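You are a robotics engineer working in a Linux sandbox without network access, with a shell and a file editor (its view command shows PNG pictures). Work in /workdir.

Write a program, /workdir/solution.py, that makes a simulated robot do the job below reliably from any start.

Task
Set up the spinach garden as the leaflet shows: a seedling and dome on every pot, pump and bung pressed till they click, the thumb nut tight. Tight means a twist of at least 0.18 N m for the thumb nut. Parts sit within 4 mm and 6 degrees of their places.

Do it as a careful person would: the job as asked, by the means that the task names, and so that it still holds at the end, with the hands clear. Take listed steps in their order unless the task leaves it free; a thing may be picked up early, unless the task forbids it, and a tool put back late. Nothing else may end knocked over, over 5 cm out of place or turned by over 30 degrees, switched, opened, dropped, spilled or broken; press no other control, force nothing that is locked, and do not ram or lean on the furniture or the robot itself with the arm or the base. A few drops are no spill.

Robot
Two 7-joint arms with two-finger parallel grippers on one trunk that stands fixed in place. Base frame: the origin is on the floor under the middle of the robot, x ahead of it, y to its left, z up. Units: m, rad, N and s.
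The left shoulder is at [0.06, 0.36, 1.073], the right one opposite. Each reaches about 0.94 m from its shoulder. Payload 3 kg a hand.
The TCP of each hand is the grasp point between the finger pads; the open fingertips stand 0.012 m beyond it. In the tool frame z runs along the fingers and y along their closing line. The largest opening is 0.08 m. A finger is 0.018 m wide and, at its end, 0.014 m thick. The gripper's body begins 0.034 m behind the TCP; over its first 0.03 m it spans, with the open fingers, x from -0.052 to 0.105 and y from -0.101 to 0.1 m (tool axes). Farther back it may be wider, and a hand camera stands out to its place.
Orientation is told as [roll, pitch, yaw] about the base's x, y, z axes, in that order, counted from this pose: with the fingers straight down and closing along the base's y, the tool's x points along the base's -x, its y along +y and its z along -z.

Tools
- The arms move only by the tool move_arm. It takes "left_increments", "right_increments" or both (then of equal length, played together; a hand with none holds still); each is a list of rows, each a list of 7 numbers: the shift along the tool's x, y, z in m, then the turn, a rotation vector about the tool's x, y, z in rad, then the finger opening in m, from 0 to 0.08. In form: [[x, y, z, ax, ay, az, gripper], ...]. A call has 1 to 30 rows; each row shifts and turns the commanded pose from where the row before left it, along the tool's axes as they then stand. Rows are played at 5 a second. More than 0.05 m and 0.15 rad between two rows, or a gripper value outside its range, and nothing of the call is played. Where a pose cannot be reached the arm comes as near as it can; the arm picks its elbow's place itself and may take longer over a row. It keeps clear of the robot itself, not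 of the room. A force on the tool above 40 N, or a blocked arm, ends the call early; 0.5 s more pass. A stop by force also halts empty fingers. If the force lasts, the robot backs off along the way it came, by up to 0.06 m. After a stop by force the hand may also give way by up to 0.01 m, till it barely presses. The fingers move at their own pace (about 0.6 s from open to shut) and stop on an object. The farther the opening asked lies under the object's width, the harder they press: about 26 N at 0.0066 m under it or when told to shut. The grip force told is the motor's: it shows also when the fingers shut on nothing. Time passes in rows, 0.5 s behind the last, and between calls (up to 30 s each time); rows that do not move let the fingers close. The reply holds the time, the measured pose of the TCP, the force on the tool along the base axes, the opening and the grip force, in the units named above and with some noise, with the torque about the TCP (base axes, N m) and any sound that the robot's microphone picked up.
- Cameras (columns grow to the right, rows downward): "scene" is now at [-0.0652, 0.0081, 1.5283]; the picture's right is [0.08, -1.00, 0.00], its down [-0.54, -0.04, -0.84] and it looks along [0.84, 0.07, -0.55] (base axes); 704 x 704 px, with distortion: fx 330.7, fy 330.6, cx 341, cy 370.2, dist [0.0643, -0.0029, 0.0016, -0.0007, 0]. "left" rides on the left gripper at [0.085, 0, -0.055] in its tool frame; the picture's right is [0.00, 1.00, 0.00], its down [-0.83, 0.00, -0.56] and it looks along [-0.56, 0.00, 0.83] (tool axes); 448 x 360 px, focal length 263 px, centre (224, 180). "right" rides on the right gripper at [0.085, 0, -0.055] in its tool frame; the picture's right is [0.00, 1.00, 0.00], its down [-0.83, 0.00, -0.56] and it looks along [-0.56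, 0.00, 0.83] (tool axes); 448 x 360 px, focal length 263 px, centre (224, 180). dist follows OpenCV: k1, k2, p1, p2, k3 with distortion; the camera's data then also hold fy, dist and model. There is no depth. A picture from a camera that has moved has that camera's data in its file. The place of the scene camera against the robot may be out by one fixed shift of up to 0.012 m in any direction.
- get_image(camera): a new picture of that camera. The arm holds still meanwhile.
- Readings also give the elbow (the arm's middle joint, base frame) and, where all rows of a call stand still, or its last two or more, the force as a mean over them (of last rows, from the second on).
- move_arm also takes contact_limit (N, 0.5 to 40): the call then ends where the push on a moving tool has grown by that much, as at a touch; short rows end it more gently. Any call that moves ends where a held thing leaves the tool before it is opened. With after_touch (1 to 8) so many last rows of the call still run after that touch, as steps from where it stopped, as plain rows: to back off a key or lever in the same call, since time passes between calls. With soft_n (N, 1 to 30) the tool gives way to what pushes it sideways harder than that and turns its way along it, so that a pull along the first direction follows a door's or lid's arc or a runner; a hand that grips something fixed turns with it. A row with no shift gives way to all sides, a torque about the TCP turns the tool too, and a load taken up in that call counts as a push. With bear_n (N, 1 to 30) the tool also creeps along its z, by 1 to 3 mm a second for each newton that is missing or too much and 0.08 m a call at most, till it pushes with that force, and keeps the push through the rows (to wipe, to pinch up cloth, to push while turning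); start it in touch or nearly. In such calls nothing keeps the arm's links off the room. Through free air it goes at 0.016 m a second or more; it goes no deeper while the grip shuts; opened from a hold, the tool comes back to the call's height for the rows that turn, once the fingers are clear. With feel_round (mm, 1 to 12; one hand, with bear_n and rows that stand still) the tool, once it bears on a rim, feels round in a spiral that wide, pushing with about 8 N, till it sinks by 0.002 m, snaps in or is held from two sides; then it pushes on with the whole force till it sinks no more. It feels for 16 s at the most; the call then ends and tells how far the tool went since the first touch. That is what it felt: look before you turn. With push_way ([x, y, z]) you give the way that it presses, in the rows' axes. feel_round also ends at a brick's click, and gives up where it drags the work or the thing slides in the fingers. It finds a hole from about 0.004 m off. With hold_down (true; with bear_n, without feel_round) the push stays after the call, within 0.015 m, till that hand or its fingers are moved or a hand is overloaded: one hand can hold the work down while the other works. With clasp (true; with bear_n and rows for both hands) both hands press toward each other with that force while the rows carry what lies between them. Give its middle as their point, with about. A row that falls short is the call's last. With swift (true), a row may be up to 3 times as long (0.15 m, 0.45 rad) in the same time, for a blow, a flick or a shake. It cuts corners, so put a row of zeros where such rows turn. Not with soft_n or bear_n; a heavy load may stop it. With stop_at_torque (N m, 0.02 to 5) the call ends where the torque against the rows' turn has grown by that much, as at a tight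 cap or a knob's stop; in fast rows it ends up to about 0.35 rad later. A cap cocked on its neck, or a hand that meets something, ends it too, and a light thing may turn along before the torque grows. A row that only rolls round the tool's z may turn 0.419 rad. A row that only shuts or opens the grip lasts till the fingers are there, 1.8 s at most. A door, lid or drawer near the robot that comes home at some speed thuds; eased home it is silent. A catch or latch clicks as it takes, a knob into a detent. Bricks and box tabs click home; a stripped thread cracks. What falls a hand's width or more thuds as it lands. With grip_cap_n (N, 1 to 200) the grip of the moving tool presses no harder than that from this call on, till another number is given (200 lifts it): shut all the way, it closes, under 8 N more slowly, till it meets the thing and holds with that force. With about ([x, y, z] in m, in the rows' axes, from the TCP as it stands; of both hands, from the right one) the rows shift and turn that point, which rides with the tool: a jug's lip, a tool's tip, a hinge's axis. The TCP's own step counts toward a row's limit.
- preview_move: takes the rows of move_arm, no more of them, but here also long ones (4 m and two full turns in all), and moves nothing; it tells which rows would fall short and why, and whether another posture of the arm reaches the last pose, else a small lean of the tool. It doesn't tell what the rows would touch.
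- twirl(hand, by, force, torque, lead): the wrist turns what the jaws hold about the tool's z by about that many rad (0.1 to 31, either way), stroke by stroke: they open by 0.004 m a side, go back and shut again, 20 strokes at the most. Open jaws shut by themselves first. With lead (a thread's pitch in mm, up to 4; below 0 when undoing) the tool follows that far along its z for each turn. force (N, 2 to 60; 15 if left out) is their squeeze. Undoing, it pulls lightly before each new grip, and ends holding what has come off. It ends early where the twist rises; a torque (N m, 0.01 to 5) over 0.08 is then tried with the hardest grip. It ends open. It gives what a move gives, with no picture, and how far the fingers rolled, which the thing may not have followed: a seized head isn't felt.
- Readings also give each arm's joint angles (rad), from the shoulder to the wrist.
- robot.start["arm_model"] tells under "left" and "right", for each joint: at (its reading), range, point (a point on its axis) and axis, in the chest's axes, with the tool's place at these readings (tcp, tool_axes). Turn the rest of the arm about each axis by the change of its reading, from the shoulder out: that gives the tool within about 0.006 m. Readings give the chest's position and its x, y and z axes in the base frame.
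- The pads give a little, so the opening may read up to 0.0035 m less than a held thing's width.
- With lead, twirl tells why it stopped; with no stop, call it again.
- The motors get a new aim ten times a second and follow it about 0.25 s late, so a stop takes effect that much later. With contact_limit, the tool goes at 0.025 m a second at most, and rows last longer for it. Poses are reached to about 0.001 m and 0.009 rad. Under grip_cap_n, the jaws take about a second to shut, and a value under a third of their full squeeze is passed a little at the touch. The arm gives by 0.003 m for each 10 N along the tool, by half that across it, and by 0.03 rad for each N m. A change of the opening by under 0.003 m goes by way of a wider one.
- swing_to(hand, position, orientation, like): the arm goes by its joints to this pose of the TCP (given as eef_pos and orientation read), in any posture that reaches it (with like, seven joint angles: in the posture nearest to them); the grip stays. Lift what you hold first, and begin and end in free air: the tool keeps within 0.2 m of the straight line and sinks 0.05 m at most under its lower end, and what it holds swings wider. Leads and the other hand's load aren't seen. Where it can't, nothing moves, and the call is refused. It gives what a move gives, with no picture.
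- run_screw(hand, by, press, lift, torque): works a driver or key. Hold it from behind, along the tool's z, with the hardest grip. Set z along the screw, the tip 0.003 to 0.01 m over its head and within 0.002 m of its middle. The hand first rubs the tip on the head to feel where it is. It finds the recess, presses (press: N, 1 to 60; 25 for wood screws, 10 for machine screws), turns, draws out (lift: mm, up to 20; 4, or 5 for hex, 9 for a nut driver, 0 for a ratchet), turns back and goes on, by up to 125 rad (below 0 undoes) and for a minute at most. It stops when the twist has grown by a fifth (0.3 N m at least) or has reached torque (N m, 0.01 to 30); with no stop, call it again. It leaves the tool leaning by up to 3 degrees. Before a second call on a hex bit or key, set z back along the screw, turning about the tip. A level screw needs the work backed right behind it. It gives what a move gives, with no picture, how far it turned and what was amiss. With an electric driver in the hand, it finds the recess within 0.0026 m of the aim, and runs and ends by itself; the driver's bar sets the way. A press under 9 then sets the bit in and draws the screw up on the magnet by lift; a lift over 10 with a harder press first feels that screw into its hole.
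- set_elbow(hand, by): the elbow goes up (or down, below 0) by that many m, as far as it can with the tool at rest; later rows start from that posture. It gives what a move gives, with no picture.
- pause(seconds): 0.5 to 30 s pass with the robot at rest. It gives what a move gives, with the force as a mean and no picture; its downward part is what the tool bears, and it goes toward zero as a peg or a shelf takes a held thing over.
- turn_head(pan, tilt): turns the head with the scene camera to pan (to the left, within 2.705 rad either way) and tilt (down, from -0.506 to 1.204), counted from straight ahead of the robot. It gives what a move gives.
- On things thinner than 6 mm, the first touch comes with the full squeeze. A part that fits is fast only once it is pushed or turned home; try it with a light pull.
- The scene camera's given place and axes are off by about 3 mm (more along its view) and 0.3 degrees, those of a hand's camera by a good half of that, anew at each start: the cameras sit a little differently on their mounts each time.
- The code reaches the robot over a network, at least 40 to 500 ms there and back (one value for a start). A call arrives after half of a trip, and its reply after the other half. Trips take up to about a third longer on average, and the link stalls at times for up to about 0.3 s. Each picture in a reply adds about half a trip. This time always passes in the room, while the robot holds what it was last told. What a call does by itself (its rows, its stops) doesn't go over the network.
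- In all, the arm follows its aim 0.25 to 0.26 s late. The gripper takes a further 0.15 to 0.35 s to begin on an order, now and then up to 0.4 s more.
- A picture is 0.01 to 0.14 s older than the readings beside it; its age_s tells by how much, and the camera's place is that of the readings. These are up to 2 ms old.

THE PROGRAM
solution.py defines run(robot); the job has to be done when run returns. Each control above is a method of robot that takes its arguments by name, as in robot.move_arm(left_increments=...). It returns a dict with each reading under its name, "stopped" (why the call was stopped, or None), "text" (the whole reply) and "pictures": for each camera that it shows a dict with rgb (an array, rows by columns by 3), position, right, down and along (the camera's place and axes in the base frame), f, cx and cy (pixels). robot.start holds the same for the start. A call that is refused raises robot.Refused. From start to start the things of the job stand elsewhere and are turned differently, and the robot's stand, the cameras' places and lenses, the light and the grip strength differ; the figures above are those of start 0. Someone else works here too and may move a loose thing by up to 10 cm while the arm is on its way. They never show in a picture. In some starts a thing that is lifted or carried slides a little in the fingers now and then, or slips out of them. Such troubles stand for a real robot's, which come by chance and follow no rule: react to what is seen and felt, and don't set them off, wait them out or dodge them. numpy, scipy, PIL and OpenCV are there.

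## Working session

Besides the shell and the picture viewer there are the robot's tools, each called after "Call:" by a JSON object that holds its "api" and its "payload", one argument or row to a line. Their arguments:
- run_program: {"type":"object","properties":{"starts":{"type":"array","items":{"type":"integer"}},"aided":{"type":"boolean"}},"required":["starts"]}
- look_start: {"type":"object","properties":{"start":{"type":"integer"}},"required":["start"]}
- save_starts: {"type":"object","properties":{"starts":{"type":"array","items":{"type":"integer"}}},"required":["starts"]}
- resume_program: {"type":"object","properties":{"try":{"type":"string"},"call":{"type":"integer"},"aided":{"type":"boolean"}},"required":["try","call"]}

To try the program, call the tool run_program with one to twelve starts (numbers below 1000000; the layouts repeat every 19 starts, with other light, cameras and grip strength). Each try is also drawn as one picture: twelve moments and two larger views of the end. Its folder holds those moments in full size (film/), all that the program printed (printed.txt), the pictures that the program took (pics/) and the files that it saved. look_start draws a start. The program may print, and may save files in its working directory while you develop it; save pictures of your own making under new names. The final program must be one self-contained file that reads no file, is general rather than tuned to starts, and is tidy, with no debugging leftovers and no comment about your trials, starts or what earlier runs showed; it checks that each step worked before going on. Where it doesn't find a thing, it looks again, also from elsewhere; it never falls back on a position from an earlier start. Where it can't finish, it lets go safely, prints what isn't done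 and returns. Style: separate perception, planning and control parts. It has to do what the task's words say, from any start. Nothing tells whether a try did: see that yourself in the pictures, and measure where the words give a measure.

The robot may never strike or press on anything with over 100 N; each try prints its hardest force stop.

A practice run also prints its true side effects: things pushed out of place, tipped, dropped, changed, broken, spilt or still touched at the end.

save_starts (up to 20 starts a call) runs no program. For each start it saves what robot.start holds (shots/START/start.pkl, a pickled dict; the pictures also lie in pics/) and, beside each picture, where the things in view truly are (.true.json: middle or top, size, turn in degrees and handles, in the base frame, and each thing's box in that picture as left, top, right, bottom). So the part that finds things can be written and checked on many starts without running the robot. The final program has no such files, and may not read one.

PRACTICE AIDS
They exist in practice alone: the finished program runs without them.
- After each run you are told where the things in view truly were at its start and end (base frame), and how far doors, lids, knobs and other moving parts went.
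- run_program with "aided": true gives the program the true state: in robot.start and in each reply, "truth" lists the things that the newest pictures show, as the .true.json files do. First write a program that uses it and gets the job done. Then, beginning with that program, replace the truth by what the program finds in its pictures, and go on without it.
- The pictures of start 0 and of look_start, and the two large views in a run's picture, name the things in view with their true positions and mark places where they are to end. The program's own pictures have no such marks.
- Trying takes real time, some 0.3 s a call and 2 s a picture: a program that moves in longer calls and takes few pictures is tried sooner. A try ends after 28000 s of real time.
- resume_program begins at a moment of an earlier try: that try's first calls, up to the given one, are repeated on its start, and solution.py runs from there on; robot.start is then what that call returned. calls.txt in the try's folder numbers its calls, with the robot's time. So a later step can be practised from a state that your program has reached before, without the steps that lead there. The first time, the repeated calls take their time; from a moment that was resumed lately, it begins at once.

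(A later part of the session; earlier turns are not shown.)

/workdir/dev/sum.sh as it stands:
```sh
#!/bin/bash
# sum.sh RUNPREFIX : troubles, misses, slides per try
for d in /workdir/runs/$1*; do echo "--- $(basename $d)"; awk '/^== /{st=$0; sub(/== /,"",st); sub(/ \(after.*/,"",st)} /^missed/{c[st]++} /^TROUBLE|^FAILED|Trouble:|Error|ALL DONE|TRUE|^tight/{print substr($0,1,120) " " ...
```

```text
] w80.2/0.1 ey-0.30 q[0.1, 0.8, -0.2] 
  #426 t742.5 r 5  p[652.3, -205.6, 1038.7] o[0.004, -0.082, 1.128] F[-0.4, 0.3, -0.2] M[-0.03, -0.02, -0.01] w80.2/0.0 ey-0.31 q[0.1, 1.0, -1.0] 
  #427 t744.5 r 7  p[677.0, -290.3, 1032.1] o[0.002, -0.002, 1.573] F[0.12, -0.14, -0.37] M[0.01, -0.01, 0.0] w80.2/0.1 ey-0.33 q[0.1, 1.1, -1.5] 
ALL DONE
The garden is set up.
===============================================================================================================================================================================================================================================================================================================================================================================================================================================================================================================================================================================================================================================================================================================================================================================================================================================================================================================================================================================================================================================================================================================================================================================================================================================================================================================================================================================================================================================================================================================================================================================================================================================================================================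=====================================================================================================================================================================================================================================================================================================================================================================================================================================================================================
tight 0.0 0.29 #407; ALL DONE #427

start 141: the program ran to its end; ended at 740 s after 437 calls; force stops 0; side effects: none; picture: runs/048_start141/film.png
truly, at the start (base frame, m): garden tank middle [0.848, 0.023, 0.778], turned -91.0 degrees; planting deck middle [0.684, 0.315, 0.77], turned -88.0 degrees; net pot middle [0.61, -0.159, 0.77], turned -91.0 degrees; spinach seedling middle [0.677, -0.16, 0.781], turned -91.0 degrees; seedling dome middle [0.745, -0.161, 0.773], turned -91.0 degrees; net pot middle [0.609, -0.227, 0.77], turned -91.0 degrees; spinach seedling middle [0.676, -0.228, 0.781], turned -91.0 degrees; seedling dome middle [0.744, -0.229, 0.773], turned -91.0 degrees; net pot middle [0.608, -0.295, 0.77], turned -91.0 degrees; spinach seedling middle [0.675, -0.296, 0.781], turned -91.0 degrees; seedling dome middle [0.743, -0.297, 0.773], turned -91.0 degrees; net pot middle [0.607, -0.363, 0.77], turned -91.0 degrees; spinach seedling middle [0.674, -0.364, 0.781], turned -91.0 degrees; seedling dome middle [0.742, -0.365, 0.773], turned -91.0 degrees; level stick middle [0.813, -0.162, 0.781], turned -91.0 degrees; lamp post middle [0.878, -0.265, 0.85], turned -91.0 degrees
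truly, at the end (base frame, m): garden tank middle [0.657, 0.025, 0.778], turned -89.0 degrees; planting deck middle [0.642, 0.025, 0.82], turned -89.0 degrees; net pot middle [0.661, 0.109, 0.804], turned -89.0 degrees; spinach seedling middle [0.662, 0.109, 0.819], turned -90.0 degrees; seedling dome middle [0.661, 0.109, 0.842], turned -89.0 degrees; net pot middle [0.661, 0.054, 0.804], turned -92.0 degrees; spinach seedling middle [0.66, 0.053, 0.819], turned -90.0 degrees; seedling dome middle [0.661, 0.054, 0.842], turned -90.0 degrees; net pot middle [0.662, -0.003, 0.804], turned -90.0 degrees; spinach seedling middle [0.663, -0.002, 0.819], turned -89.0 degrees; seedling dome middle [0.663, -0.003, 0.842], turned -90.0 degrees; net pot middle [0.663, -0.059, 0.804], turned -88.0 degrees; spinach seedling middle [0.662, -0.059, 0.819], turned -90.0 degrees; seedling dome middle [0.663, -0.059, 0.842], turned -90.0 degrees; level stick middle [0.602, 0.099, 0.797], turned -90.0 degrees; lamp post middle [0.727, 0.025, 0.868], turned -89.0 degrees
.02] w79.9/0.0 ey-0.30 q[0.0, 0.8, -0.1] 
  #436 t737.9 r 5  p[646.1, -168.9, 1039.9] o[-0.002, -0.082, 1.124] F[-0.7, -0.3, -0.3] M[-0.03, 0.0, 0.01] w79.9/0.1 ey-0.32 q[0.1, 1.0, -0.9] 
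  #437 t739.9 r 7  p[668.1, -245.5, 1029.9] o[0.002, 0.0, 1.572] F[-0.26, 0.27, -0.11] M[-0.02, 0.01, 0.02] w79.9/0.1 ey-0.33 q[0.0, 1.0, -1.4] 
ALL DONE
The garden is set up.
====================================================================================================================================================================================================================================================================================================================================================================================================================================================================================================================================================================================================================================================================================================================================================================================================================================================================================================================================================================================================================================================================================================================================================================================================================================================================================================================================================================================================================================================================================================================================================================================================================================================================================================================================================================================================================================================================================================================================================================================================================================================================================================================================================================================
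tight 0.0 0.29 #418; ALL DONE #437

start 142: the program ran to its end; ended at 723 s after 418 calls; force stops 0; side effects: none; picture: runs/048_start142/film.png
truly, at the start (base frame, m): garden tank middle [0.875, 0.02, 0.778], turned -89.0 degrees; planting deck middle [0.683, 0.34, 0.77], turned -100.0 degrees; net pot middle [0.618, -0.163, 0.77], turned -93.0 degrees; spinach seedling middle [0.685, -0.166, 0.781], turned -93.0 degrees; seedling dome middle [0.752, -0.169, 0.773], turned -93.0 degrees; net pot middle [0.614, -0.231, 0.77], turned -93.0 degrees; spinach seedling middle [0.681, -0.234, 0.781], turned -93.0 degrees; seedling dome middle [0.749, -0.237, 0.773], turned -93.0 degrees; net pot middle [0.611, -0.299, 0.77], turned -93.0 degrees; spinach seedling middle [0.678, -0.302, 0.781], turned -93.0 degrees; seedling dome middle [0.746, -0.305, 0.773], turned -93.0 degrees; net pot middle [0.608, -0.367, 0.77], turned -93.0 degrees; spinach seedling middle [0.675, -0.37, 0.781], turned -93.0 degrees; seedling dome middle [0.743, -0.373, 0.773], turned -93.0 degrees; level stick middle [0.82, -0.173, 0.781], turned -93.0 degrees; lamp post middle [0.882, -0.278, 0.85], turned -93.0 degrees
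truly, at the end (base frame, m): garden tank middle [0.66, 0.021, 0.778], turned -93.0 degrees; planting deck middle [0.644, 0.023, 0.82], turned -93.0 degrees; net pot middle [0.669, 0.106, 0.804], turned -93.0 degrees; spinach seedling middle [0.669, 0.106, 0.819], turned -93.0 degrees; seedling dome middle [0.668, 0.106, 0.842], turned -93.0 degrees; net pot middle [0.665, 0.05, 0.804], turned -93.0 degrees; spinach seedling middle [0.664, 0.05, 0.819], turned -95.0 degrees; seedling dome middle [0.664, 0.05, 0.842], turned -93.0 degrees; net pot middle [0.663, -0.007, 0.804], turned -93.0 degrees; spinach seedling middle [0.663, -0.006, 0.819], turned -93.0 degrees; seedling dome middle [0.662, -0.007, 0.842], turned -93.0 degrees; net pot middle [0.661, -0.062, 0.804], turned -93.0 degrees; spinach seedling middle [0.66, -0.062, 0.819], turned -93.0 degrees; seedling dome middle [0.661, -0.062, 0.842], turned -93.0 degrees; level stick middle [0.611, 0.1, 0.797], turned -94.0 degrees; lamp post middle [0.731, 0.017, 0.868], turned -93.0 degrees
 0.0] w79.6/0.1 ey-0.29 q[0.1, 0.8, -0.1] 
  #417 t720.8 r 5  p[650.5, -171.2, 1039.9] o[0.002, -0.084, 1.119] F[0.1, -0.9, 0.0] M[0.01, -0.01, -0.01] w79.6/0.1 ey-0.31 q[0.1, 1.0, -0.9] 
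  #418 t722.7 r 7  p[673.4, -249.6, 1030.3] o[0.001, -0.001, 1.567] F[0.4, 0.07, 0.16] M[0.0, -0.02, -0.01] w79.6/0.0 ey-0.32 q[0.0, 1.1, -1.4] 
ALL DONE
The garden is set up.
====================================================================================================================================================================================================================================================================================================================================================================================================================================================================================================================================================================================================================================================================================================================================================================================================================================================================================================================================================================================================================================================================================================================================================================================================================================================================================================================================================================================================================================================================================================================================================================================================================================================================================================================================================================================================================================================================================================================================================================================================================================================================================================================================================================================
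tight 0.0 0.25 #398; ALL DONE #418

start 143: the program ran to its end; ended at 904 s after 485 calls; force stops 0; side effects: none; picture: runs/048_start143/film.png
truly, at the start (base frame, m): garden tank middle [0.837, -0.014, 0.778], turned -106.0 degrees; planting deck middle [0.699, 0.348, 0.77], turned -93.0 degrees; net pot middle [0.616, -0.211, 0.77], turned -90.0 degrees; spinach seedling middle [0.683, -0.211, 0.781], turned -90.0 degrees; seedling dome middle [0.751, -0.211, 0.773], turned -90.0 degrees; net pot middle [0.615, -0.279, 0.77], turned -90.0 degrees; spinach seedling middle [0.682, -0.279, 0.781], turned -90.0 degrees; seedling dome middle [0.75, -0.279, 0.773], turned -90.0 degrees; net pot middle [0.615, -0.347, 0.77], turned -90.0 degrees; spinach seedling middle [0.682, -0.347, 0.781], turned -90.0 degrees; seedling dome middle [0.75, -0.347, 0.773], turned -90.0 degrees; net pot middle [0.615, -0.415, 0.77], turned -90.0 degrees; spinach seedling middle [0.682, -0.415, 0.781], turned -90.0 degrees; seedling dome middle [0.75, -0.415, 0.773], turned -90.0 degrees; level stick middle [0.819, -0.211, 0.781], turned -90.0 degrees; lamp post middle [0.885, -0.313, 0.85], turned -90.0 degrees
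truly, at the end (base frame, m): garden tank middle [0.665, -0.016, 0.778], turned -91.0 degrees; planting deck middle [0.65, -0.015, 0.82], turned -91.0 degrees; net pot middle [0.671, 0.068, 0.804], turned -91.0 degrees; spinach seedling middle [0.672, 0.068, 0.819], turned -91.0 degrees; seedling dome middle [0.672, 0.068, 0.842], turned -98.0 degrees; net pot middle [0.671, 0.012, 0.804], turned -92.0 degrees; spinach seedling middle [0.672, 0.013, 0.819], turned -91.0 degrees; seedling dome middle [0.672, 0.013, 0.842], turned -91.0 degrees; net pot middle [0.669, -0.043, 0.804], turned -91.0 degrees; spinach seedling middle [0.669, -0.043, 0.819], turned -70.0 degrees; seedling dome middle [0.669, -0.043, 0.842], turned -91.0 degrees; net pot middle [0.669, -0.1, 0.804], turned -115.0 degrees; spinach seedling middle [0.67, -0.1, 0.819], turned -92.0 degrees; seedling dome middle [0.669, -0.101, 0.842], turned -91.0 degrees; level stick middle [0.614, 0.06, 0.797], turned -90.0 degrees; lamp post middle [0.735, -0.018, 0.868], turned -91.0 degrees
[0.0, -0.085, 1.124] F[0.0, -0.4, 1.6] M[-0.02, -0.02, -0.03] w80.0/0.1 ey-0.33 q[0.1, 1.0, -0.9] 
  #485 t903.4 r 7  p[675.6, -295.9, 1029.1] o[-0.002, 0.002, 1.569] F[0.04, -0.03, -0.3] M[0.04, 0.0, 0.01] w80.0/0.0 ey-0.34 q[0.0, 1.0, -1.5] 
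ALL DONE
The garden is set up.
====================================================================================================================================================================================================================================================================================================================================================================================================================================================================================================================================================================================================================================================================================================================================================================================================================================================================================================================================================================================================================================================================================================================================================================================================================================================================================================================================================================================================================================================================================================================================================================================================================================================================================================================================================================================================================================================================================================================================================================================================================================================================================================================================================================================
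pot 4 it slipped out of the fingers #148; seedling 3 it slipped out of the fingers #218; tight 0.0 0.23 #465; ALL DONE #485

start 144: the program ran to its end; ended at 830 s after 424 calls; force stops 0; side effects: none; picture: runs/048_start144/film.png
truly, at the start (base frame, m): garden tank middle [0.843, 0.012, 0.778], turned -98.0 degrees; planting deck middle [0.687, 0.354, 0.77], turned -86.0 degrees; net pot middle [0.602, -0.198, 0.77], turned -90.0 degrees; spinach seedling middle [0.669, -0.197, 0.781], turned -90.0 degrees; seedling dome middle [0.737, -0.197, 0.773], turned -90.0 degrees; net pot middle [0.603, -0.266, 0.77], turned -90.0 degrees; spinach seedling middle [0.67, -0.265, 0.781], turned -90.0 degrees; seedling dome middle [0.738, -0.265, 0.773], turned -90.0 degrees; net pot middle [0.603, -0.334, 0.77], turned -90.0 degrees; spinach seedling middle [0.67, -0.333, 0.781], turned -90.0 degrees; seedling dome middle [0.738, -0.333, 0.773], turned -90.0 degrees; net pot middle [0.604, -0.402, 0.77], turned -90.0 degrees; spinach seedling middle [0.671, -0.401, 0.781], turned -90.0 degrees; seedling dome middle [0.739, -0.401, 0.773], turned -90.0 degrees; level stick middle [0.805, -0.196, 0.781], turned -90.0 degrees; lamp post middle [0.873, -0.298, 0.85], turned -90.0 degrees
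truly, at the end (base frame, m): garden tank middle [0.649, -0.004, 0.778], turned -89.0 degrees; planting deck middle [0.634, -0.004, 0.82], turned -89.0 degrees; net pot middle [0.651, 0.08, 0.804], turned -89.0 degrees; spinach seedling middle [0.651, 0.081, 0.819], turned -89.0 degrees; seedling dome middle [0.651, 0.08, 0.842], turned -89.0 degrees; net pot middle [0.653, 0.024, 0.804], turned -89.0 degrees; spinach seedling middle [0.652, 0.025, 0.819], turned -88.0 degrees; seedling dome middle [0.653, 0.024, 0.842], turned -89.0 degrees; net pot middle [0.654, -0.031, 0.804], turned -88.0 degrees; spinach seedling middle [0.654, -0.03, 0.819], turned -89.0 degrees; seedling dome middle [0.654, -0.031, 0.842], turned -89.0 degrees; net pot middle [0.656, -0.087, 0.804], turned -89.0 degrees; spinach seedling middle [0.657, -0.088, 0.819], turned -89.0 degrees; seedling dome middle [0.656, -0.088, 0.842], turned -88.0 degrees; level stick middle [0.594, 0.07, 0.797], turned -88.0 degrees; lamp post middle [0.72, -0.003, 0.868], turned -89.0 degrees
0] w79.5/0.0 ey-0.31 q[0.1, 0.8, -0.2] 
  #423 t827.2 r 5  p[639.1, -204.1, 1040.9] o[-0.002, -0.084, 1.127] F[-0.5, 0.6, 0.0] M[-0.08, -0.02, 0.0] w79.5/0.1 ey-0.32 q[0.1, 1.0, -1.0] 
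  #424 t829.4 r 7  p[661.0, -282.8, 1029.5] o[-0.003, -0.002, 1.569] F[0.26, -0.03, -0.34] M[0.02, -0.01, 0.0] w79.5/0.1 ey-0.33 q[0.1, 1.0, -1.5] 
ALL DONE
The garden is set up.
====================================================================================================================================================================================================================================================================================================================================================================================================================================================================================================================================================================================================================================================================================================================================================================================================================================================================================================================================================================================================================================================================================================================================================================================================================================================================================================================================================================================================================================================================================================================================================================================================================================================================================================================================================================================================================================================================================================================================================================================================================================================================================================================================================================================
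tight 0.0 0.24 #404; ALL DONE #424

start 145: the program ran to its end; ended at 771 s after 420 calls; force stops 0; side effects: none; picture: runs/048_start145/film.png
truly, at the start (base frame, m): garden tank middle [0.85, 0.053, 0.778], turned -90.0 degrees; planting deck middle [0.669, 0.351, 0.77], turned -90.0 degrees; net pot middle [0.62, -0.173, 0.77], turned -90.0 degrees; spinach seedling middle [0.687, -0.173, 0.781], turned -90.0 degrees; seedling dome middle [0.755, -0.173, 0.773], turned -90.0 degrees; net pot middle [0.62, -0.241, 0.77], turned -90.0 degrees; spinach seedling middle [0.687, -0.241, 0.781], turned -90.0 degrees; seedling dome middle [0.755, -0.241, 0.773], turned -90.0 degrees; net pot middle [0.62, -0.309, 0.77], turned -90.0 degrees; spinach seedling middle [0.687, -0.309, 0.781], turned -90.0 degrees; seedling dome middle [0.755, -0.309, 0.773], turned -90.0 degrees; net pot middle [0.62, -0.377, 0.77], turned -90.0 degrees; spinach seedling middle [0.687, -0.377, 0.781], turned -90.0 degrees; seedling dome middle [0.755, -0.377, 0.773], turned -90.0 degrees; level stick middle [0.823, -0.173, 0.781], turned -90.0 degrees; lamp post middle [0.89, -0.275, 0.85], turned -90.0 degrees
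truly, at the end (base frame, m): garden tank middle [0.668, 0.017, 0.778], turned -90.0 degrees; planting deck middle [0.654, 0.018, 0.82], turned -90.0 degrees; net pot middle [0.674, 0.102, 0.804], turned -90.0 degrees; spinach seedling middle [0.674, 0.103, 0.819], turned -90.0 degrees; seedling dome middle [0.674, 0.103, 0.842], turned -90.0 degrees; net pot middle [0.675, 0.046, 0.804], turned -87.0 degrees; spinach seedling middle [0.675, 0.048, 0.819], turned -90.0 degrees; seedling dome middle [0.674, 0.048, 0.842], turned -89.0 degrees; net pot middle [0.675, -0.01, 0.804], turned -89.0 degrees; spinach seedling middle [0.675, -0.009, 0.819], turned -91.0 degrees; seedling dome middle [0.674, -0.009, 0.842], turned -90.0 degrees; net pot middle [0.675, -0.066, 0.804], turned -89.0 degrees; spinach seedling middle [0.675, -0.065, 0.819], turned -90.0 degrees; seedling dome middle [0.675, -0.066, 0.842], turned -90.0 degrees; level stick middle [0.617, 0.093, 0.797], turned -89.0 degrees; lamp post middle [0.739, 0.017, 0.868], turned -90.0 degrees
 0.02] w79.8/0.0 ey-0.30 q[0.0, 0.8, -0.1] 
  #419 t768.6 r 5  p[659.9, -180.1, 1041.0] o[0.0, -0.084, 1.127] F[0.6, 1.0, 0.6] M[-0.02, 0.04, -0.01] w79.8/0.1 ey-0.32 q[0.1, 1.0, -0.9] 
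  #420 t770.6 r 7  p[680.1, -257.5, 1029.7] o[0.002, 0.002, 1.568] F[-0.16, -0.02, -0.27] M[0.02, 0.0, -0.03] w79.8/0.0 ey-0.33 q[0.0, 1.1, -1.4] 
ALL DONE
The garden is set up.
====================================================================================================================================================================================================================================================================================================================================================================================================================================================================================================================================================================================================================================================================================================================================================================================================================================================================================================================================================================================================================================================================================================================================================================================================================================================================================================================================================================================================================================================================================================================================================================================================================================================================================================================================================================================================================================================================================================================================================================================================================================================================================================================================================================================
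tight 0.0 0.24 #401; ALL DONE #420

start 146: the program ran to its end; ended at 905 s after 427 calls; force stops 0; side effects: none; picture: runs/048_start146/film.png
truly, at the start (base frame, m): garden tank middle [0.8, 0.026, 0.778], turned -94.0 degrees; planting deck middle [0.702, 0.323, 0.77], turned -90.0 degrees; net pot middle [0.62, -0.173, 0.77], turned -90.0 degrees; spinach seedling middle [0.687, -0.173, 0.781], turned -90.0 degrees; seedling dome middle [0.755, -0.173, 0.773], turned -90.0 degrees; net pot middle [0.62, -0.241, 0.77], turned -90.0 degrees; spinach seedling middle [0.687, -0.241, 0.781], turned -90.0 degrees; seedling dome middle [0.755, -0.241, 0.773], turned -90.0 degrees; net pot middle [0.62, -0.309, 0.77], turned -90.0 degrees; spinach seedling middle [0.687, -0.309, 0.781], turned -90.0 degrees; seedling dome middle [0.755, -0.309, 0.773], turned -90.0 degrees; net pot middle [0.62, -0.377, 0.77], turned -90.0 degrees; spinach seedling middle [0.687, -0.377, 0.781], turned -90.0 degrees; seedling dome middle [0.755, -0.377, 0.773], turned -90.0 degrees; level stick middle [0.823, -0.173, 0.781], turned -90.0 degrees; lamp post middle [0.89, -0.275, 0.85], turned -90.0 degrees
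truly, at the end (base frame, m): garden tank middle [0.668, 0.016, 0.778], turned -90.0 degrees; planting deck middle [0.653, 0.017, 0.82], turned -90.0 degrees; net pot middle [0.673, 0.102, 0.804], turned -88.0 degrees; spinach seedling middle [0.673, 0.103, 0.819], turned -89.0 degrees; seedling dome middle [0.673, 0.101, 0.842], turned -90.0 degrees; net pot middle [0.673, 0.045, 0.804], turned -90.0 degrees; spinach seedling middle [0.673, 0.046, 0.819], turned -90.0 degrees; seedling dome middle [0.673, 0.045, 0.842], turned -90.0 degrees; net pot middle [0.673, -0.011, 0.804], turned -91.0 degrees; spinach seedling middle [0.673, -0.01, 0.819], turned -91.0 degrees; seedling dome middle [0.673, -0.011, 0.842], turned -84.0 degrees; net pot middle [0.673, -0.067, 0.804], turned -90.0 degrees; spinach seedling middle [0.673, -0.066, 0.819], turned -90.0 degrees; seedling dome middle [0.674, -0.067, 0.842], turned -91.0 degrees; level stick middle [0.615, 0.092, 0.797], turned -89.0 degrees; lamp post middle [0.738, 0.016, 0.868], turned -90.0 degrees

  #426 t902.5 r 5  p[656.8, -179.3, 1040.4] o[0.004, -0.091, 1.122] F[-0.3, -0.1, 1.5] M[-0.05, 0.01, -0.01] w80.0/0.0 ey-0.31 q[0.1, 1.0, -0.9] 
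  #427 t904.8 r 7  p[678.8, -258.4, 1029.9] o[0.0, -0.001, 1.571] F[0.42, -0.12, -0.15] M[0.02, -0.01, 0.01] w80.0/0.0 ey-0.32 q[0.1, 1.1, -1.4] 
ALL DONE
The garden is set up.
====================================================================================================================================================================================================================================================================================================================================================================================================================================================================================================================================================================================================================================================================================================================================================================================================================================================================================================================================================================================================================================================================================================================================================================================================================================================================================================================================================================================================================================================================================================================================================================================================================================================================================================================================================================================================================================================================================================================================================================================================================================================================================================================================================================================
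deck it slipped out of the fingers #44; tight 0.0 0.29 #407; ALL DONE #427

start 147: the program ran to its end; ended at 779 s after 452 calls; force stops 0; side effects: none; picture: runs/048_start147/film.png
truly, at the start (base frame, m): garden tank middle [0.837, 0.052, 0.778], turned -89.0 degrees; planting deck middle [0.692, 0.356, 0.77], turned -91.0 degrees; net pot middle [0.603, -0.204, 0.77], turned -81.0 degrees; spinach seedling middle [0.669, -0.193, 0.781], turned -81.0 degrees; seedling dome middle [0.736, -0.182, 0.773], turned -81.0 degrees; net pot middle [0.614, -0.271, 0.77], turned -81.0 degrees; spinach seedling middle [0.68, -0.261, 0.781], turned -81.0 degrees; seedling dome middle [0.747, -0.25, 0.773], turned -81.0 degrees; net pot middle [0.625, -0.338, 0.77], turned -81.0 degrees; spinach seedling middle [0.691, -0.328, 0.781], turned -81.0 degrees; seedling dome middle [0.758, -0.317, 0.773], turned -81.0 degrees; net pot middle [0.636, -0.406, 0.77], turned -81.0 degrees; spinach seedling middle [0.702, -0.395, 0.781], turned -81.0 degrees; seedling dome middle [0.769, -0.384, 0.773], turned -81.0 degrees; level stick middle [0.803, -0.171, 0.781], turned -81.0 degrees; lamp post middle [0.886, -0.261, 0.85], turned -81.0 degrees
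truly, at the end (base frame, m): garden tank middle [0.667, 0.001, 0.778], turned -88.0 degrees; planting deck middle [0.652, 0.0, 0.82], turned -88.0 degrees; net pot middle [0.669, 0.085, 0.804], turned -89.0 degrees; spinach seedling middle [0.669, 0.085, 0.819], turned -88.0 degrees; seedling dome middle [0.669, 0.085, 0.842], turned -94.0 degrees; net pot middle [0.671, 0.029, 0.804], turned -88.0 degrees; spinach seedling middle [0.67, 0.03, 0.819], turned -91.0 degrees; seedling dome middle [0.67, 0.028, 0.842], turned -88.0 degrees; net pot middle [0.672, -0.027, 0.804], turned -88.0 degrees; spinach seedling middle [0.672, -0.026, 0.819], turned -88.0 degrees; seedling dome middle [0.672, -0.027, 0.842], turned -88.0 degrees; net pot middle [0.674, -0.083, 0.804], turned -88.0 degrees; spinach seedling middle [0.674, -0.083, 0.819], turned -88.0 degrees; seedling dome middle [0.674, -0.084, 0.842], turned -88.0 degrees; level stick middle [0.611, 0.074, 0.797], turned -88.0 degrees; lamp post middle [0.737, 0.002, 0.868], turned -88.0 degrees
 0.0] w79.7/0.1 ey-0.30 q[0.1, 0.8, -0.2] 
  #451 t776.9 r 5  p[657.2, -202.3, 1040.0] o[0.004, -0.084, 1.122] F[-0.5, 0.1, 0.0] M[0.0, 0.0, -0.04] w79.7/0.1 ey-0.32 q[0.1, 1.0, -0.9] 
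  #452 t778.9 r 7  p[678.9, -283.7, 1030.1] o[0.003, -0.002, 1.569] F[0.1, -0.06, -0.38] M[-0.01, 0.02, -0.01] w79.7/0.0 ey-0.33 q[0.0, 1.1, -1.5] 
ALL DONE
The garden is set up.
====================================================================================================================================================================================================================================================================================================================================================================================================================================================================================================================================================================================================================================================================================================================================================================================================================================================================================================================================================================================================================================================================================================================================================================================================================================================================================================================================================================================================================================================================================================================================================================================================================================================================================================================================================================================================================================================================================================================================================================================================================================================================================================================================================================================
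tight 0.0 0.35 #430; ALL DONE #452

start 148: the program ran to its end; ended at 1146 s after 571 calls; force stops 0; side effects: none; picture: runs/048_start148/film.png
truly, at the start (base frame, m): garden tank middle [0.84, 0.02, 0.778], turned -90.0 degrees; planting deck middle [0.682, 0.32, 0.77], turned -94.0 degrees; net pot middle [0.606, -0.157, 0.77], turned -90.0 degrees; spinach seedling middle [0.673, -0.157, 0.781], turned -90.0 degrees; seedling dome middle [0.741, -0.157, 0.773], turned -90.0 degrees; net pot middle [0.606, -0.225, 0.77], turned -90.0 degrees; spinach seedling middle [0.673, -0.225, 0.781], turned -90.0 degrees; seedling dome middle [0.741, -0.225, 0.773], turned -90.0 degrees; net pot middle [0.606, -0.293, 0.77], turned -90.0 degrees; spinach seedling middle [0.673, -0.293, 0.781], turned -90.0 degrees; seedling dome middle [0.741, -0.293, 0.773], turned -90.0 degrees; net pot middle [0.605, -0.361, 0.77], turned -90.0 degrees; spinach seedling middle [0.672, -0.361, 0.781], turned -90.0 degrees; seedling dome middle [0.74, -0.361, 0.773], turned -90.0 degrees; level stick middle [0.809, -0.158, 0.781], turned -90.0 degrees; lamp post middle [0.876, -0.26, 0.85], turned -90.0 degrees
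truly, at the end (base frame, m): garden tank middle [0.651, 0.028, 0.778], turned -91.0 degrees; planting deck middle [0.636, 0.029, 0.82], turned -91.0 degrees; net pot middle [0.659, 0.112, 0.804], turned -92.0 degrees; spinach seedling middle [0.658, 0.113, 0.819], turned -92.0 degrees; seedling dome middle [0.658, 0.111, 0.842], turned -91.0 degrees; net pot middle [0.656, 0.056, 0.804], turned -92.0 degrees; spinach seedling middle [0.656, 0.057, 0.819], turned -91.0 degrees; seedling dome middle [0.656, 0.056, 0.842], turned -92.0 degrees; net pot middle [0.655, 0.001, 0.804], turned -91.0 degrees; spinach seedling middle [0.655, 0.002, 0.819], turned -91.0 degrees; seedling dome middle [0.655, 0.001, 0.842], turned -92.0 degrees; net pot middle [0.653, -0.056, 0.804], turned -92.0 degrees; spinach seedling middle [0.654, -0.056, 0.819], turned -92.0 degrees; seedling dome middle [0.653, -0.057, 0.842], turned -92.0 degrees; level stick middle [0.6, 0.105, 0.797], turned -177.0 degrees; lamp post middle [0.722, 0.027, 0.868], turned -91.0 degrees
1144.0 r 5  p[644.0, -163.2, 1040.0] o[0.0, -0.082, 1.129] F[-0.3, -0.1, -0.8] M[-0.03, -0.06, -0.01] w79.3/0.1 ey-0.31 q[0.1, 1.0, -0.9] 
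  #571 t1146.3 r 7  p[665.5, -239.4, 1030.7] o[-0.001, -0.002, 1.573] F[0.23, 0.08, -0.26] M[0.03, 0.0, 0.01] w79.3/0.1 ey-0.32 q[0.0, 1.0, -1.4] 
ALL DONE
The garden is set up.
====================================================================================================================================================================================================================================================================================================================================================================================================================================================================================================================================================================================================================================================================================================================================================================================================================================================================================================================================================================================================================================================================================================================================================================================================================================================================================================================================================================================================================================================================================================================================================================================================================================================================================================================================================================================================================================================================================================================================================================================================================================================================================================================================================================================
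level stick it slipped out of the fingers #66; tight 0.0 0.24 #554; ALL DONE #571

start 149: the program ran to its end; ended at 840 s after 442 calls; force stops 0; side effects: none; picture: runs/048_start149/film.png
truly, at the start (base frame, m): garden tank middle [0.865, 0.029, 0.778], turned -94.0 degrees; planting deck middle [0.667, 0.366, 0.77], turned -100.0 degrees; net pot middle [0.618, -0.177, 0.77], turned -92.0 degrees; spinach seedling middle [0.685, -0.179, 0.781], turned -92.0 degrees; seedling dome middle [0.753, -0.181, 0.773], turned -92.0 degrees; net pot middle [0.616, -0.245, 0.77], turned -92.0 degrees; spinach seedling middle [0.683, -0.247, 0.781], turned -92.0 degrees; seedling dome middle [0.751, -0.249, 0.773], turned -92.0 degrees; net pot middle [0.614, -0.313, 0.77], turned -92.0 degrees; spinach seedling middle [0.681, -0.315, 0.781], turned -92.0 degrees; seedling dome middle [0.749, -0.317, 0.773], turned -92.0 degrees; net pot middle [0.611, -0.381, 0.77], turned -92.0 degrees; spinach seedling middle [0.678, -0.383, 0.781], turned -92.0 degrees; seedling dome middle [0.746, -0.385, 0.773], turned -92.0 degrees; level stick middle [0.821, -0.183, 0.781], turned -92.0 degrees; lamp post middle [0.885, -0.287, 0.85], turned -92.0 degrees
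truly, at the end (base frame, m): garden tank middle [0.661, 0.012, 0.778], turned -93.0 degrees; planting deck middle [0.646, 0.013, 0.82], turned -93.0 degrees; net pot middle [0.672, 0.095, 0.804], turned -93.0 degrees; spinach seedling middle [0.672, 0.095, 0.819], turned -93.0 degrees; seedling dome middle [0.672, 0.094, 0.842], turned -94.0 degrees; net pot middle [0.667, 0.039, 0.804], turned -93.0 degrees; spinach seedling middle [0.667, 0.04, 0.819], turned -93.0 degrees; seedling dome middle [0.668, 0.04, 0.842], turned -94.0 degrees; net pot middle [0.664, -0.017, 0.804], turned -94.0 degrees; spinach seedling middle [0.664, -0.016, 0.819], turned -93.0 degrees; seedling dome middle [0.664, -0.017, 0.842], turned -93.0 degrees; net pot middle [0.661, -0.072, 0.804], turned -92.0 degrees; spinach seedling middle [0.661, -0.071, 0.819], turned -93.0 degrees; seedling dome middle [0.661, -0.073, 0.842], turned -86.0 degrees; level stick middle [0.612, 0.09, 0.797], turned -93.0 degrees; lamp post middle [0.731, 0.007, 0.868], turned -93.0 degrees
 -0.07] w79.7/0.1 ey-0.30 q[0.1, 0.8, -0.1] 
  #441 t837.4 r 5  p[652.1, -182.7, 1039.1] o[0.002, -0.085, 1.128] F[0.5, 1.1, 0.4] M[0.01, -0.02, 0.02] w79.7/0.1 ey-0.31 q[0.1, 1.0, -0.9] 
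  #442 t839.6 r 7  p[673.3, -263.5, 1030.4] o[0.0, 0.002, 1.572] F[-0.19, 0.16, -0.03] M[0.03, 0.01, -0.01] w79.7/0.0 ey-0.33 q[0.0, 1.0, -1.4] 
ALL DONE
The garden is set up.
====================================================================================================================================================================================================================================================================================================================================================================================================================================================================================================================================================================================================================================================================================================================================================================================================================================================================================================================================================================================================================================================================================================================================================================================================================================================================================================================================================================================================================================================================================================================================================================================================================================================================================================================================================================================================================================================================================================================================================================================================================================================================================================================================================================================
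tight 0.0 0.29 #420; ALL DONE #442
```

```bash
cd /workdir; bash dev/sum.sh 048 | cut -c1-220; ls runs/048_start148
```

```text
--- 048_start138
tight 0.0 0.22 #405
ALL DONE #427
tight 0.0 0.22 #405; ALL DONE #427 #427
misses: level stick x1;  hunts:  calls #427
--- 048_start139
tight 0.0 0.27 #418
ALL DONE #435
tight 0.0 0.27 #418; ALL DONE #435 #435
misses: level stick x1; thumb nut x1; deck x1; lamp x2;  hunts:  calls #435
--- 048_start140
seedling 1 0.6     slid [ 0.  -0.7  0.1] 0.018 0.81 0.74 #159
tight 0.0 0.29 #407
ALL DONE #427
tight 0.0 0.29 #407; ALL DONE #427 #427
misses: lamp x1; post x1;  hunts:  calls #427
--- 048_start141
tight 0.0 0.29 #418
ALL DONE #437
tight 0.0 0.29 #418; ALL DONE #437 #437
misses: level stick x3; deck x2; lamp x1;  hunts:  calls #437
--- 048_start142
tight 0.0 0.25 #398
ALL DONE #418
tight 0.0 0.25 #398; ALL DONE #418 #418
misses:  hunts:  calls #418
--- 048_start143
TROUBLE pot 4 it slipped out of the fingers #148
seedling 3 0.2     slid [  0.   -4.1 -13.4] 0.079 0.68 0.45 #217
TROUBLE seedling 3 it slipped out of the fingers #218
dome 1 0.35     slid [ 0.   0.2 -0.8] 0.004 0.86 0.79 #276
post 0.0     slid [-1.3  0.4 -1.6] 0.007 0.92 0.62 #347
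tight 0.0 0.23 #465
ALL DONE #485
pot 4 it slipped out of the fingers #148; seedling 3 it slipped out of the fingers #218; tight 0.0 0.23 #465; ALL DONE # #485
misses: level stick x1; thumb nut x1; lamp x1;  hunts: pot 4 x1; seedling 3 x1;  calls #485
--- 048_start144
tight 0.0 0.24 #404
ALL DONE #424
tight 0.0 0.24 #404; ALL DONE #424 #424
misses: deck x1; lamp x1;  hunts:  calls #424
--- 048_start145
seedling 3 0.55     slid [-0.  -0.3 -1.4] 0.005 0.77 0.55 #190
tight 0.0 0.24 #401
ALL DONE #420
tight 0.0 0.24 #401; ALL DONE #420 #420
misses: thumb nut x1; lamp x1;  hunts:  calls #420
--- 048_start146
TROUBLE deck it slipped out of the fingers #44
seedling 1 0.1     slid [-0.  -0.5 -4.5] 0.01 0.88 0.55 #169
dome 3 0.37     slid [-0.   0.2 -1.1] 0.009 0.86 0.78 #262
tight 0.0 0.29 #407
ALL DONE #427
deck it slipped out of the fingers #44; tight 0.0 0.29 #407; ALL DONE #427 #427
misses:  hunts:  calls #427
--- 048_start147
seedling 2 0.5     slid [ 0.2 -1.2 -1.6] 0.026 0.74 0.36 #197
dome 1 0.42     slid [ 0.   0.  -0.4] 0.001 0.84 0.79 #245
post 0.58     slid [-1.9 -0.2  1.3] 0.01 0.97 0.71 #312
tight 0.0 0.35 #430
ALL DONE #452
tight 0.0 0.35 #430; ALL DONE #452 #452
misses: lamp x2;  hunts: pump x1;  calls #452
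--- 048_start148
TROUBLE level stick it slipped out of the fingers #66
tight 0.0 0.24 #554
ALL DONE #571
level stick it slipped out of the fingers #66; tight 0.0 0.24 #554; ALL DONE #571 #571
misses: level stick x11; post x1;  hunts: level stick x2;  calls #571
--- 048_start149
tight 0.0 0.29 #420
ALL DONE #442
tight 0.0 0.29 #420; ALL DONE #442 #442
misses: lamp x4; post x1;  hunts:  calls #442
calls.txt
film
film.png
pics
printed.txt
solution.py
state_bung.json
state_deck.json
state_dome1.json
state_dome2.json
state_dome3.json
state_dome4.json
state_lamp.json
state_levelstick.json
state_post.json
state_pot1.json
state_pot2.json
state_pot3.json
state_pot4.json
state_pump.json
state_seedling1.json
state_seedling2.json
state_seedling3.json
state_seedling4.json
state_thumbnut.json
v005l.json
v005l.png
v012l.json
v012l.png
v017r.json
v017r.png
v021r.json
v021r.png
v023r.json
v023r.png
v025r.json
v025r.png
v034r.json
v034r.png
v038l.json
v038l.png
v042l.json
v042l.png
v044l.json
v044l.png
v046l.json
v046l.png
v047r.json
v047r.png
v052l.json
v052l.png
v059r.json
v059r.png
v063r.json
v063r.png
v065r.json
v065r.png
v069r.json
v069r.png
v071r.json
v071r.png
v076l.json
v076l.png
v084l.json
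v084l.png
v090r.json
v090r.png
v092r.json
v092r.png
v094r.json
v094r.png
v098r.json
v098r.png
v100r.json
v100r.png
v106l.json
v106l.png
v114l.json
v114l.png
v126r.json
v126r.png
v130r.json
v130r.png
v132r.json
v132r.png
v142l.json
v142l.png
v150l.json
v150l.png
v158r.json
v158r.png
v162r.json
v162r.png
v166r.json
v166r.png
v170r.json
v170r.png
v174r.json
v174r.png
v178r.json
v178r.png
v182r.json
v182r.png
v186r.json
v186r.png
v190r.json
v190r.png
v194r.json
v194r.png
v198r.json
v198r.png
v202r.json
v202r.png
v208r.json
v208r.png
v210r.json
v210r.png
v217r.json
v217r.png
v221r.json
v221r.png
v223r.json
v223r.png
v225r.json
v225r.png
v231r.json
v231r.png
v235r.json
v235r.png
v239r.json
v239r.png
v241r.json
v241r.png
v243r.json
v243r.png
v248r.json
v248r.png
v250r.json
v250r.png
v254r.json
v254r.png
v256r.json
v256r.png
v258r.json
v258r.png
v263r.json
v263r.png
v265r.json
v265r.png
v269r.json
v269r.png
v271r.json
v271r.png
v273r.json
v273r.png
v278r.json
v278r.png
v280r.json
v280r.png
v284r.json
v284r.png
v286r.json
v286r.png
v288r.json
v288r.png
v293r.json
v293r.png
v295r.json
v295r.png
v299r.json
v299r.png
v301r.json
v301r.png
v303r.json
v303r.png
v308r.json
v308r.png
v310r.json
v310r.png
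v314r.json
v314r.png
v316r.json
v316r.png
v318r.json
v318r.png
v323r.json
v323r.png
v325r.json
v325r.png
v329r.json
v329r.png
v331r.json
v331r.png
v333r.json
v333r.png
v338r.json
v338r.png
v340r.json
v340r.png
v344r.json
v344r.png
v346r.json
v346r.png
v348r.json
v348r.png
v353r.json
v353r.png
v355r.json
v355r.png
v359r.json
v359r.png
v361r.json
v361r.png
v363r.json
v363r.png
v368r.json
v368r.png
v370r.json
v370r.png
v375r.json
v375r.png
v377r.json
v377r.png
v379r.json
v379r.png
v384r.json
v384r.png
v386r.json
v386r.png
v390r.json
v390r.png
v392r.json
v392r.png
v394r.json
v394r.png
v399r.json
v399r.png
v401r.json
v401r.png
v405r.json
v405r.png
v407r.json
v407r.png
v409r.json
v409r.png
v414r.json
v414r.png
v418r.json
v418r.png
v425r.json
v425r.png
v429r.json
v429r.png
v431r.json
v431r.png
v433r.json
v433r.png
v437r.json
v437r.png
v443r.json
v443r.png
v448l.json
v448l.png
v453l.json
v453l.png
v455l.json
v455l.png
v457l.json
v457l.png
v458r.json
v458r.png
v463l.json
v463l.png
v468r.json
v468r.png
v472r.json
v472r.png
v474r.json
v474r.png
v476r.json
v476r.png
v556r.json
v556r.png
v559r.json
v559r.png
v568r.json
v568r.png
```

View /workdir/runs/048_start148/film.png

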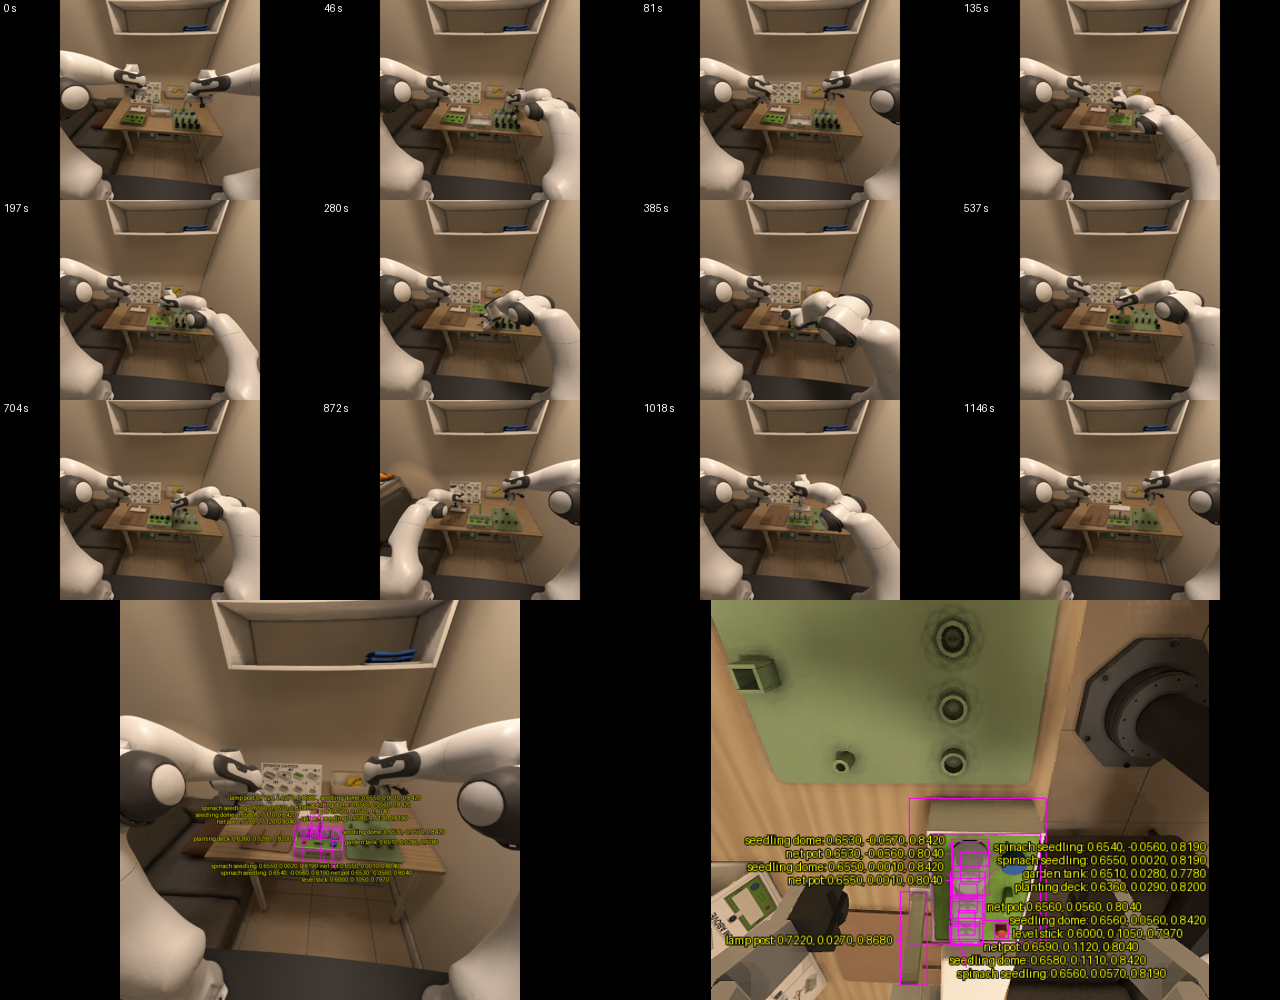

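```bash
cd /workdir; awk '/^== level stick/{p=1} /^== bung/{p=0} p' runs/048_start148/printed.txt | grep -v "^ *#" | cut -c1-170 | head -90
```

```text
== level stick (after call 55)
-- hover #55 [-0.01 -0.15  0.  ] z 64 w 18.4 part [ 808.8 -156.3  748. ] y-0.3 t0.0 [False, 0, 0]
    fit level stick: [ 809.6 -157.7  748. ] y-0.3 t0.0 d[ 0.8 -1.3 -0. ] m0.83 v0.69
    fit level stick: [ 809.6 -157.3  750.9] y-0.3 t3.9 d[0.2 0.  3.3] m0.94 v0.40
    rest 1.0 19
TROUBLE level stick it slipped out of the fingers
-- hover #67 [-0.01 -0.15  0.  ] z 64 w 18.4 part [ 809.6 -157.7  748. ] y-0.3 t0.0 [False, 0, 0]
    fit level stick: [ 812.7 -157.1  748. ] y-0.3 t0.0 d[ 3.1  0.5 -0. ] m0.09 v0.69
    search level stick 0.007 nothing
-- hunt #69
    neighbours [] lost []
    search r180 0.3s level stick: [745.5  -8.9 740. ] y-0.3 t0.0 d[-38.6 -24.1 -20. ] m0.48 v0.87
    search r180 6.2s level stick: [796.1 -69.  743.9] y106.5 t84.8 d[ 12.  -84.2 -16.1] m0.89 v1.00
    fallen1 level stick: [796.1 -69.  743.9] y106.5 t84.8 d[-0. -0. -0.] m0.89 v1.00
    fallen1 level stick: [796.1 -68.9 743.9] y106.5 t84.8 d[-0.3 -0.  -0. ] m0.90 v1.00
    fallen1 level stick: [796.1 -69.  743.9] y106.4 t84.8 d[ 0.5  0.1 -0. ] m0.89 v1.00
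-- move_tank #71 [615.   29.6 740. ] y-1.2 t0.0
    fit tank with its deck: [638.2  28.  740. ] y-1.1 t0.0 d[ 0.2 -0.9  0. ] m0.81 v0.88
    search r7 0.3s tank with its deck: [638.2  28.  740. ] y-1.1 t0.0 d[ 0.2 -0.9  0. ] m0.82 v0.88
    fit tank with its deck: [617.3  30.7 740. ] y-1.0 t0.0 d[2.3 1.1 0. ] m0.95 v1.00
    search r7 0.4s tank with its deck: [617.3  30.7 740. ] y-1.0 t0.0 d[2.3 1.1 0. ] m0.95 v1.00
-- hover #85 [3.43 0.3  0.  ] z 32 w 64.4 part [796.1 -68.9 743.9] y106.5 t84.8 [False, 6, 14]
    fit level stick: [794.4 -71.4 743.9] y104.6 t84.8 d[-1.7 -2.5  0. ] m0.79 v1.00
    search r7 0.1s level stick: [794.3 -71.1 743.9] y104.7 t84.8 d[-1.8 -2.2 -0. ] m0.77 v1.00
    fallen2 level stick: [795.5 -70.9 746.4] y105.7 t87.3 d[1.1 0.5 2.5] m0.80 v1.00
-- hover #90 [3.42 0.   0.  ] z 32 w 64.0 part [795.5 -70.9 746.4] y105.7 t87.3 [False, 0, 0]
    fit level stick: [795.9 -70.8 746.4] y106.2 t87.3 d[0.4 0.2 0. ] m0.71 v1.00
    search r7 0.1s level stick: [795.9 -70.8 746.4] y106.2 t87.3 d[0.4 0.2 0. ] m0.71 v1.00
    fallen2 level stick: [795.7 -70.6 746.4] y106.1 t87.3 d[-0.1  0.1 -0. ] m0.74 v1.00
-- hover #92 [3.42 0.3  0.  ] z 32 w 64.0 part [795.7 -70.6 746.4] y106.1 t87.3 [False, 0, 8]
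    fit level stick: [795.8 -71.  746.4] y105.7 t87.3 d[ 0.  -0.4  0. ] m0.67 v1.00
    search r7 0.1s level stick: [795.8 -71.  746.4] y105.7 t87.3 d[ 0.  -0.4  0. ] m0.67 v1.00
    fallen2 level stick: [795.6 -70.6 746.4] y105.7 t87.3 d[-0.1  0.4 -0. ] m0.75 v1.00
    fit level stick: [799.2 -71.4 750.3] y109.1 t90.2 d[ 2.7 -0.3  2.6] m0.75 v0.76
    rest 1.0 66
-- set_down #100
-- move_tank #100 [825.   25.7 740. ] y-1.2 t0.0
    fit tank with its deck: [617.1  30.9 740. ] y-1.1 t0.0 d[-0.2  0.2  0. ] m0.87 v0.91
    search r7 0.3s tank with its deck: [617.1  30.9 740. ] y-1.1 t0.0 d[-0.2  0.2  0. ] m0.87 v0.90
    fit tank with its deck: [821.2  25.  740. ] y-1.1 t0.0 d[-3.8 -0.7  0. ] m0.91 v1.00
    search r7 0.4s tank with its deck: [821.2  25.  740. ] y-1.1 t0.0 d[-3.8 -0.7  0. ] m0.91 v1.00
-- hover #121 [-1.57  0.8  -0.  ] z 65 w 18.9 part [625.   61.3 749.2] y-90.2 t90.0 [False, 0, 0]
    fit level stick: [625.9  60.7 749.2] y-92.4 t90.0 d[ 0.9 -0.5 -0. ] m0.54 v1.00
    search r7 0.1s level stick: [625.9  63.5 749.2] y-92.2 t90.0 d[ 0.9  2.2 -0. ] m0.59 v1.00
    fit level stick: [625.4  62.9 741.9] y-90.9 t82.6 d[-0.7 -1.7 -7.5] m0.79 v0.68
    rest 1.0 15
-- move_tank #132 [635.   29.6 740. ] y-1.2 t0.0
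    fit tank with its deck: [821.2  24.7 740. ] y-1.1 t0.0 d[ 0.  -0.3  0. ] m0.77 v0.90
    search r7 0.3s tank with its deck: [821.7  24.7 740. ] y-1.4 t0.0 d[ 0.5 -0.3  0. ] m0.77 v0.90
    fit tank with its deck: [636.1  28.1 740. ] y-1.3 t0.0 d[ 1.  -1.5  0. ] m0.82 v1.00
    search r7 0.3s tank with its deck: [636.1  28.1 740. ] y-1.3 t0.0 d[ 1.  -1.5  0. ] m0.84 v1.00
    rest 0.93 15
    fit tank with its deck: [635.2  28.2 740. ] y-1.7 t0.0 d[-0.9  0.1  0. ] m0.75 v0.60
    search r7 0.3s tank with its deck: [635.2  28.2 740. ] y-1.7 t0.0 d[-0.8  0.1  0. ] m0.76 v0.60
gap level stick 49.0
missed [-0.1  0.1] [0. 0.]
    rest 0.87 15
gap level stick 49.0
missed [ 0.7 -1.5] [ 0.6 -0.6]
    rest 0.87 15
gap level stick 48.9
missed [1.1 0.8] [0.9 0. ]
    rest 0.87 15
gap level stick 48.9
missed [-1.1 -1. ] [-0.6 -0.9]
    rest 0.87 15
gap level stick 49.0
missed [1.1 0.5] [ 1.2 -0.3]
    rest 0.87 15
gap level stick 48.9
missed [-1.1 -0. ] [-1.5  0.6]
    rest 0.87 15
gap level stick 48.9
missed [-1.3  1.4] [-0.6  1.5]
    rest 0.87 15
gap level stick 49.0
missed [-0.3 -0.2] [ 0.6 -0.6]
    rest 0.87 15
gap level stick 48.8
missed [0.1 1.3] [0.  1.8]
    rest 0.87 15
gap level stick 49.2
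missed [ 1.4 -0.2] [ 1.2 -0.6]
    rest 0.87 15
gap level stick 48.7
missed [-0.6 -1.1] [-0.6 -2.1]
    rest 0.87 15
gap level stick 11.8
pressed level stick 0.6
    fit level stick: [600.1 104.4 763.5] y-1.7 t0.0 d[0.6 0.1 0. ] m0.82 v0.49
```

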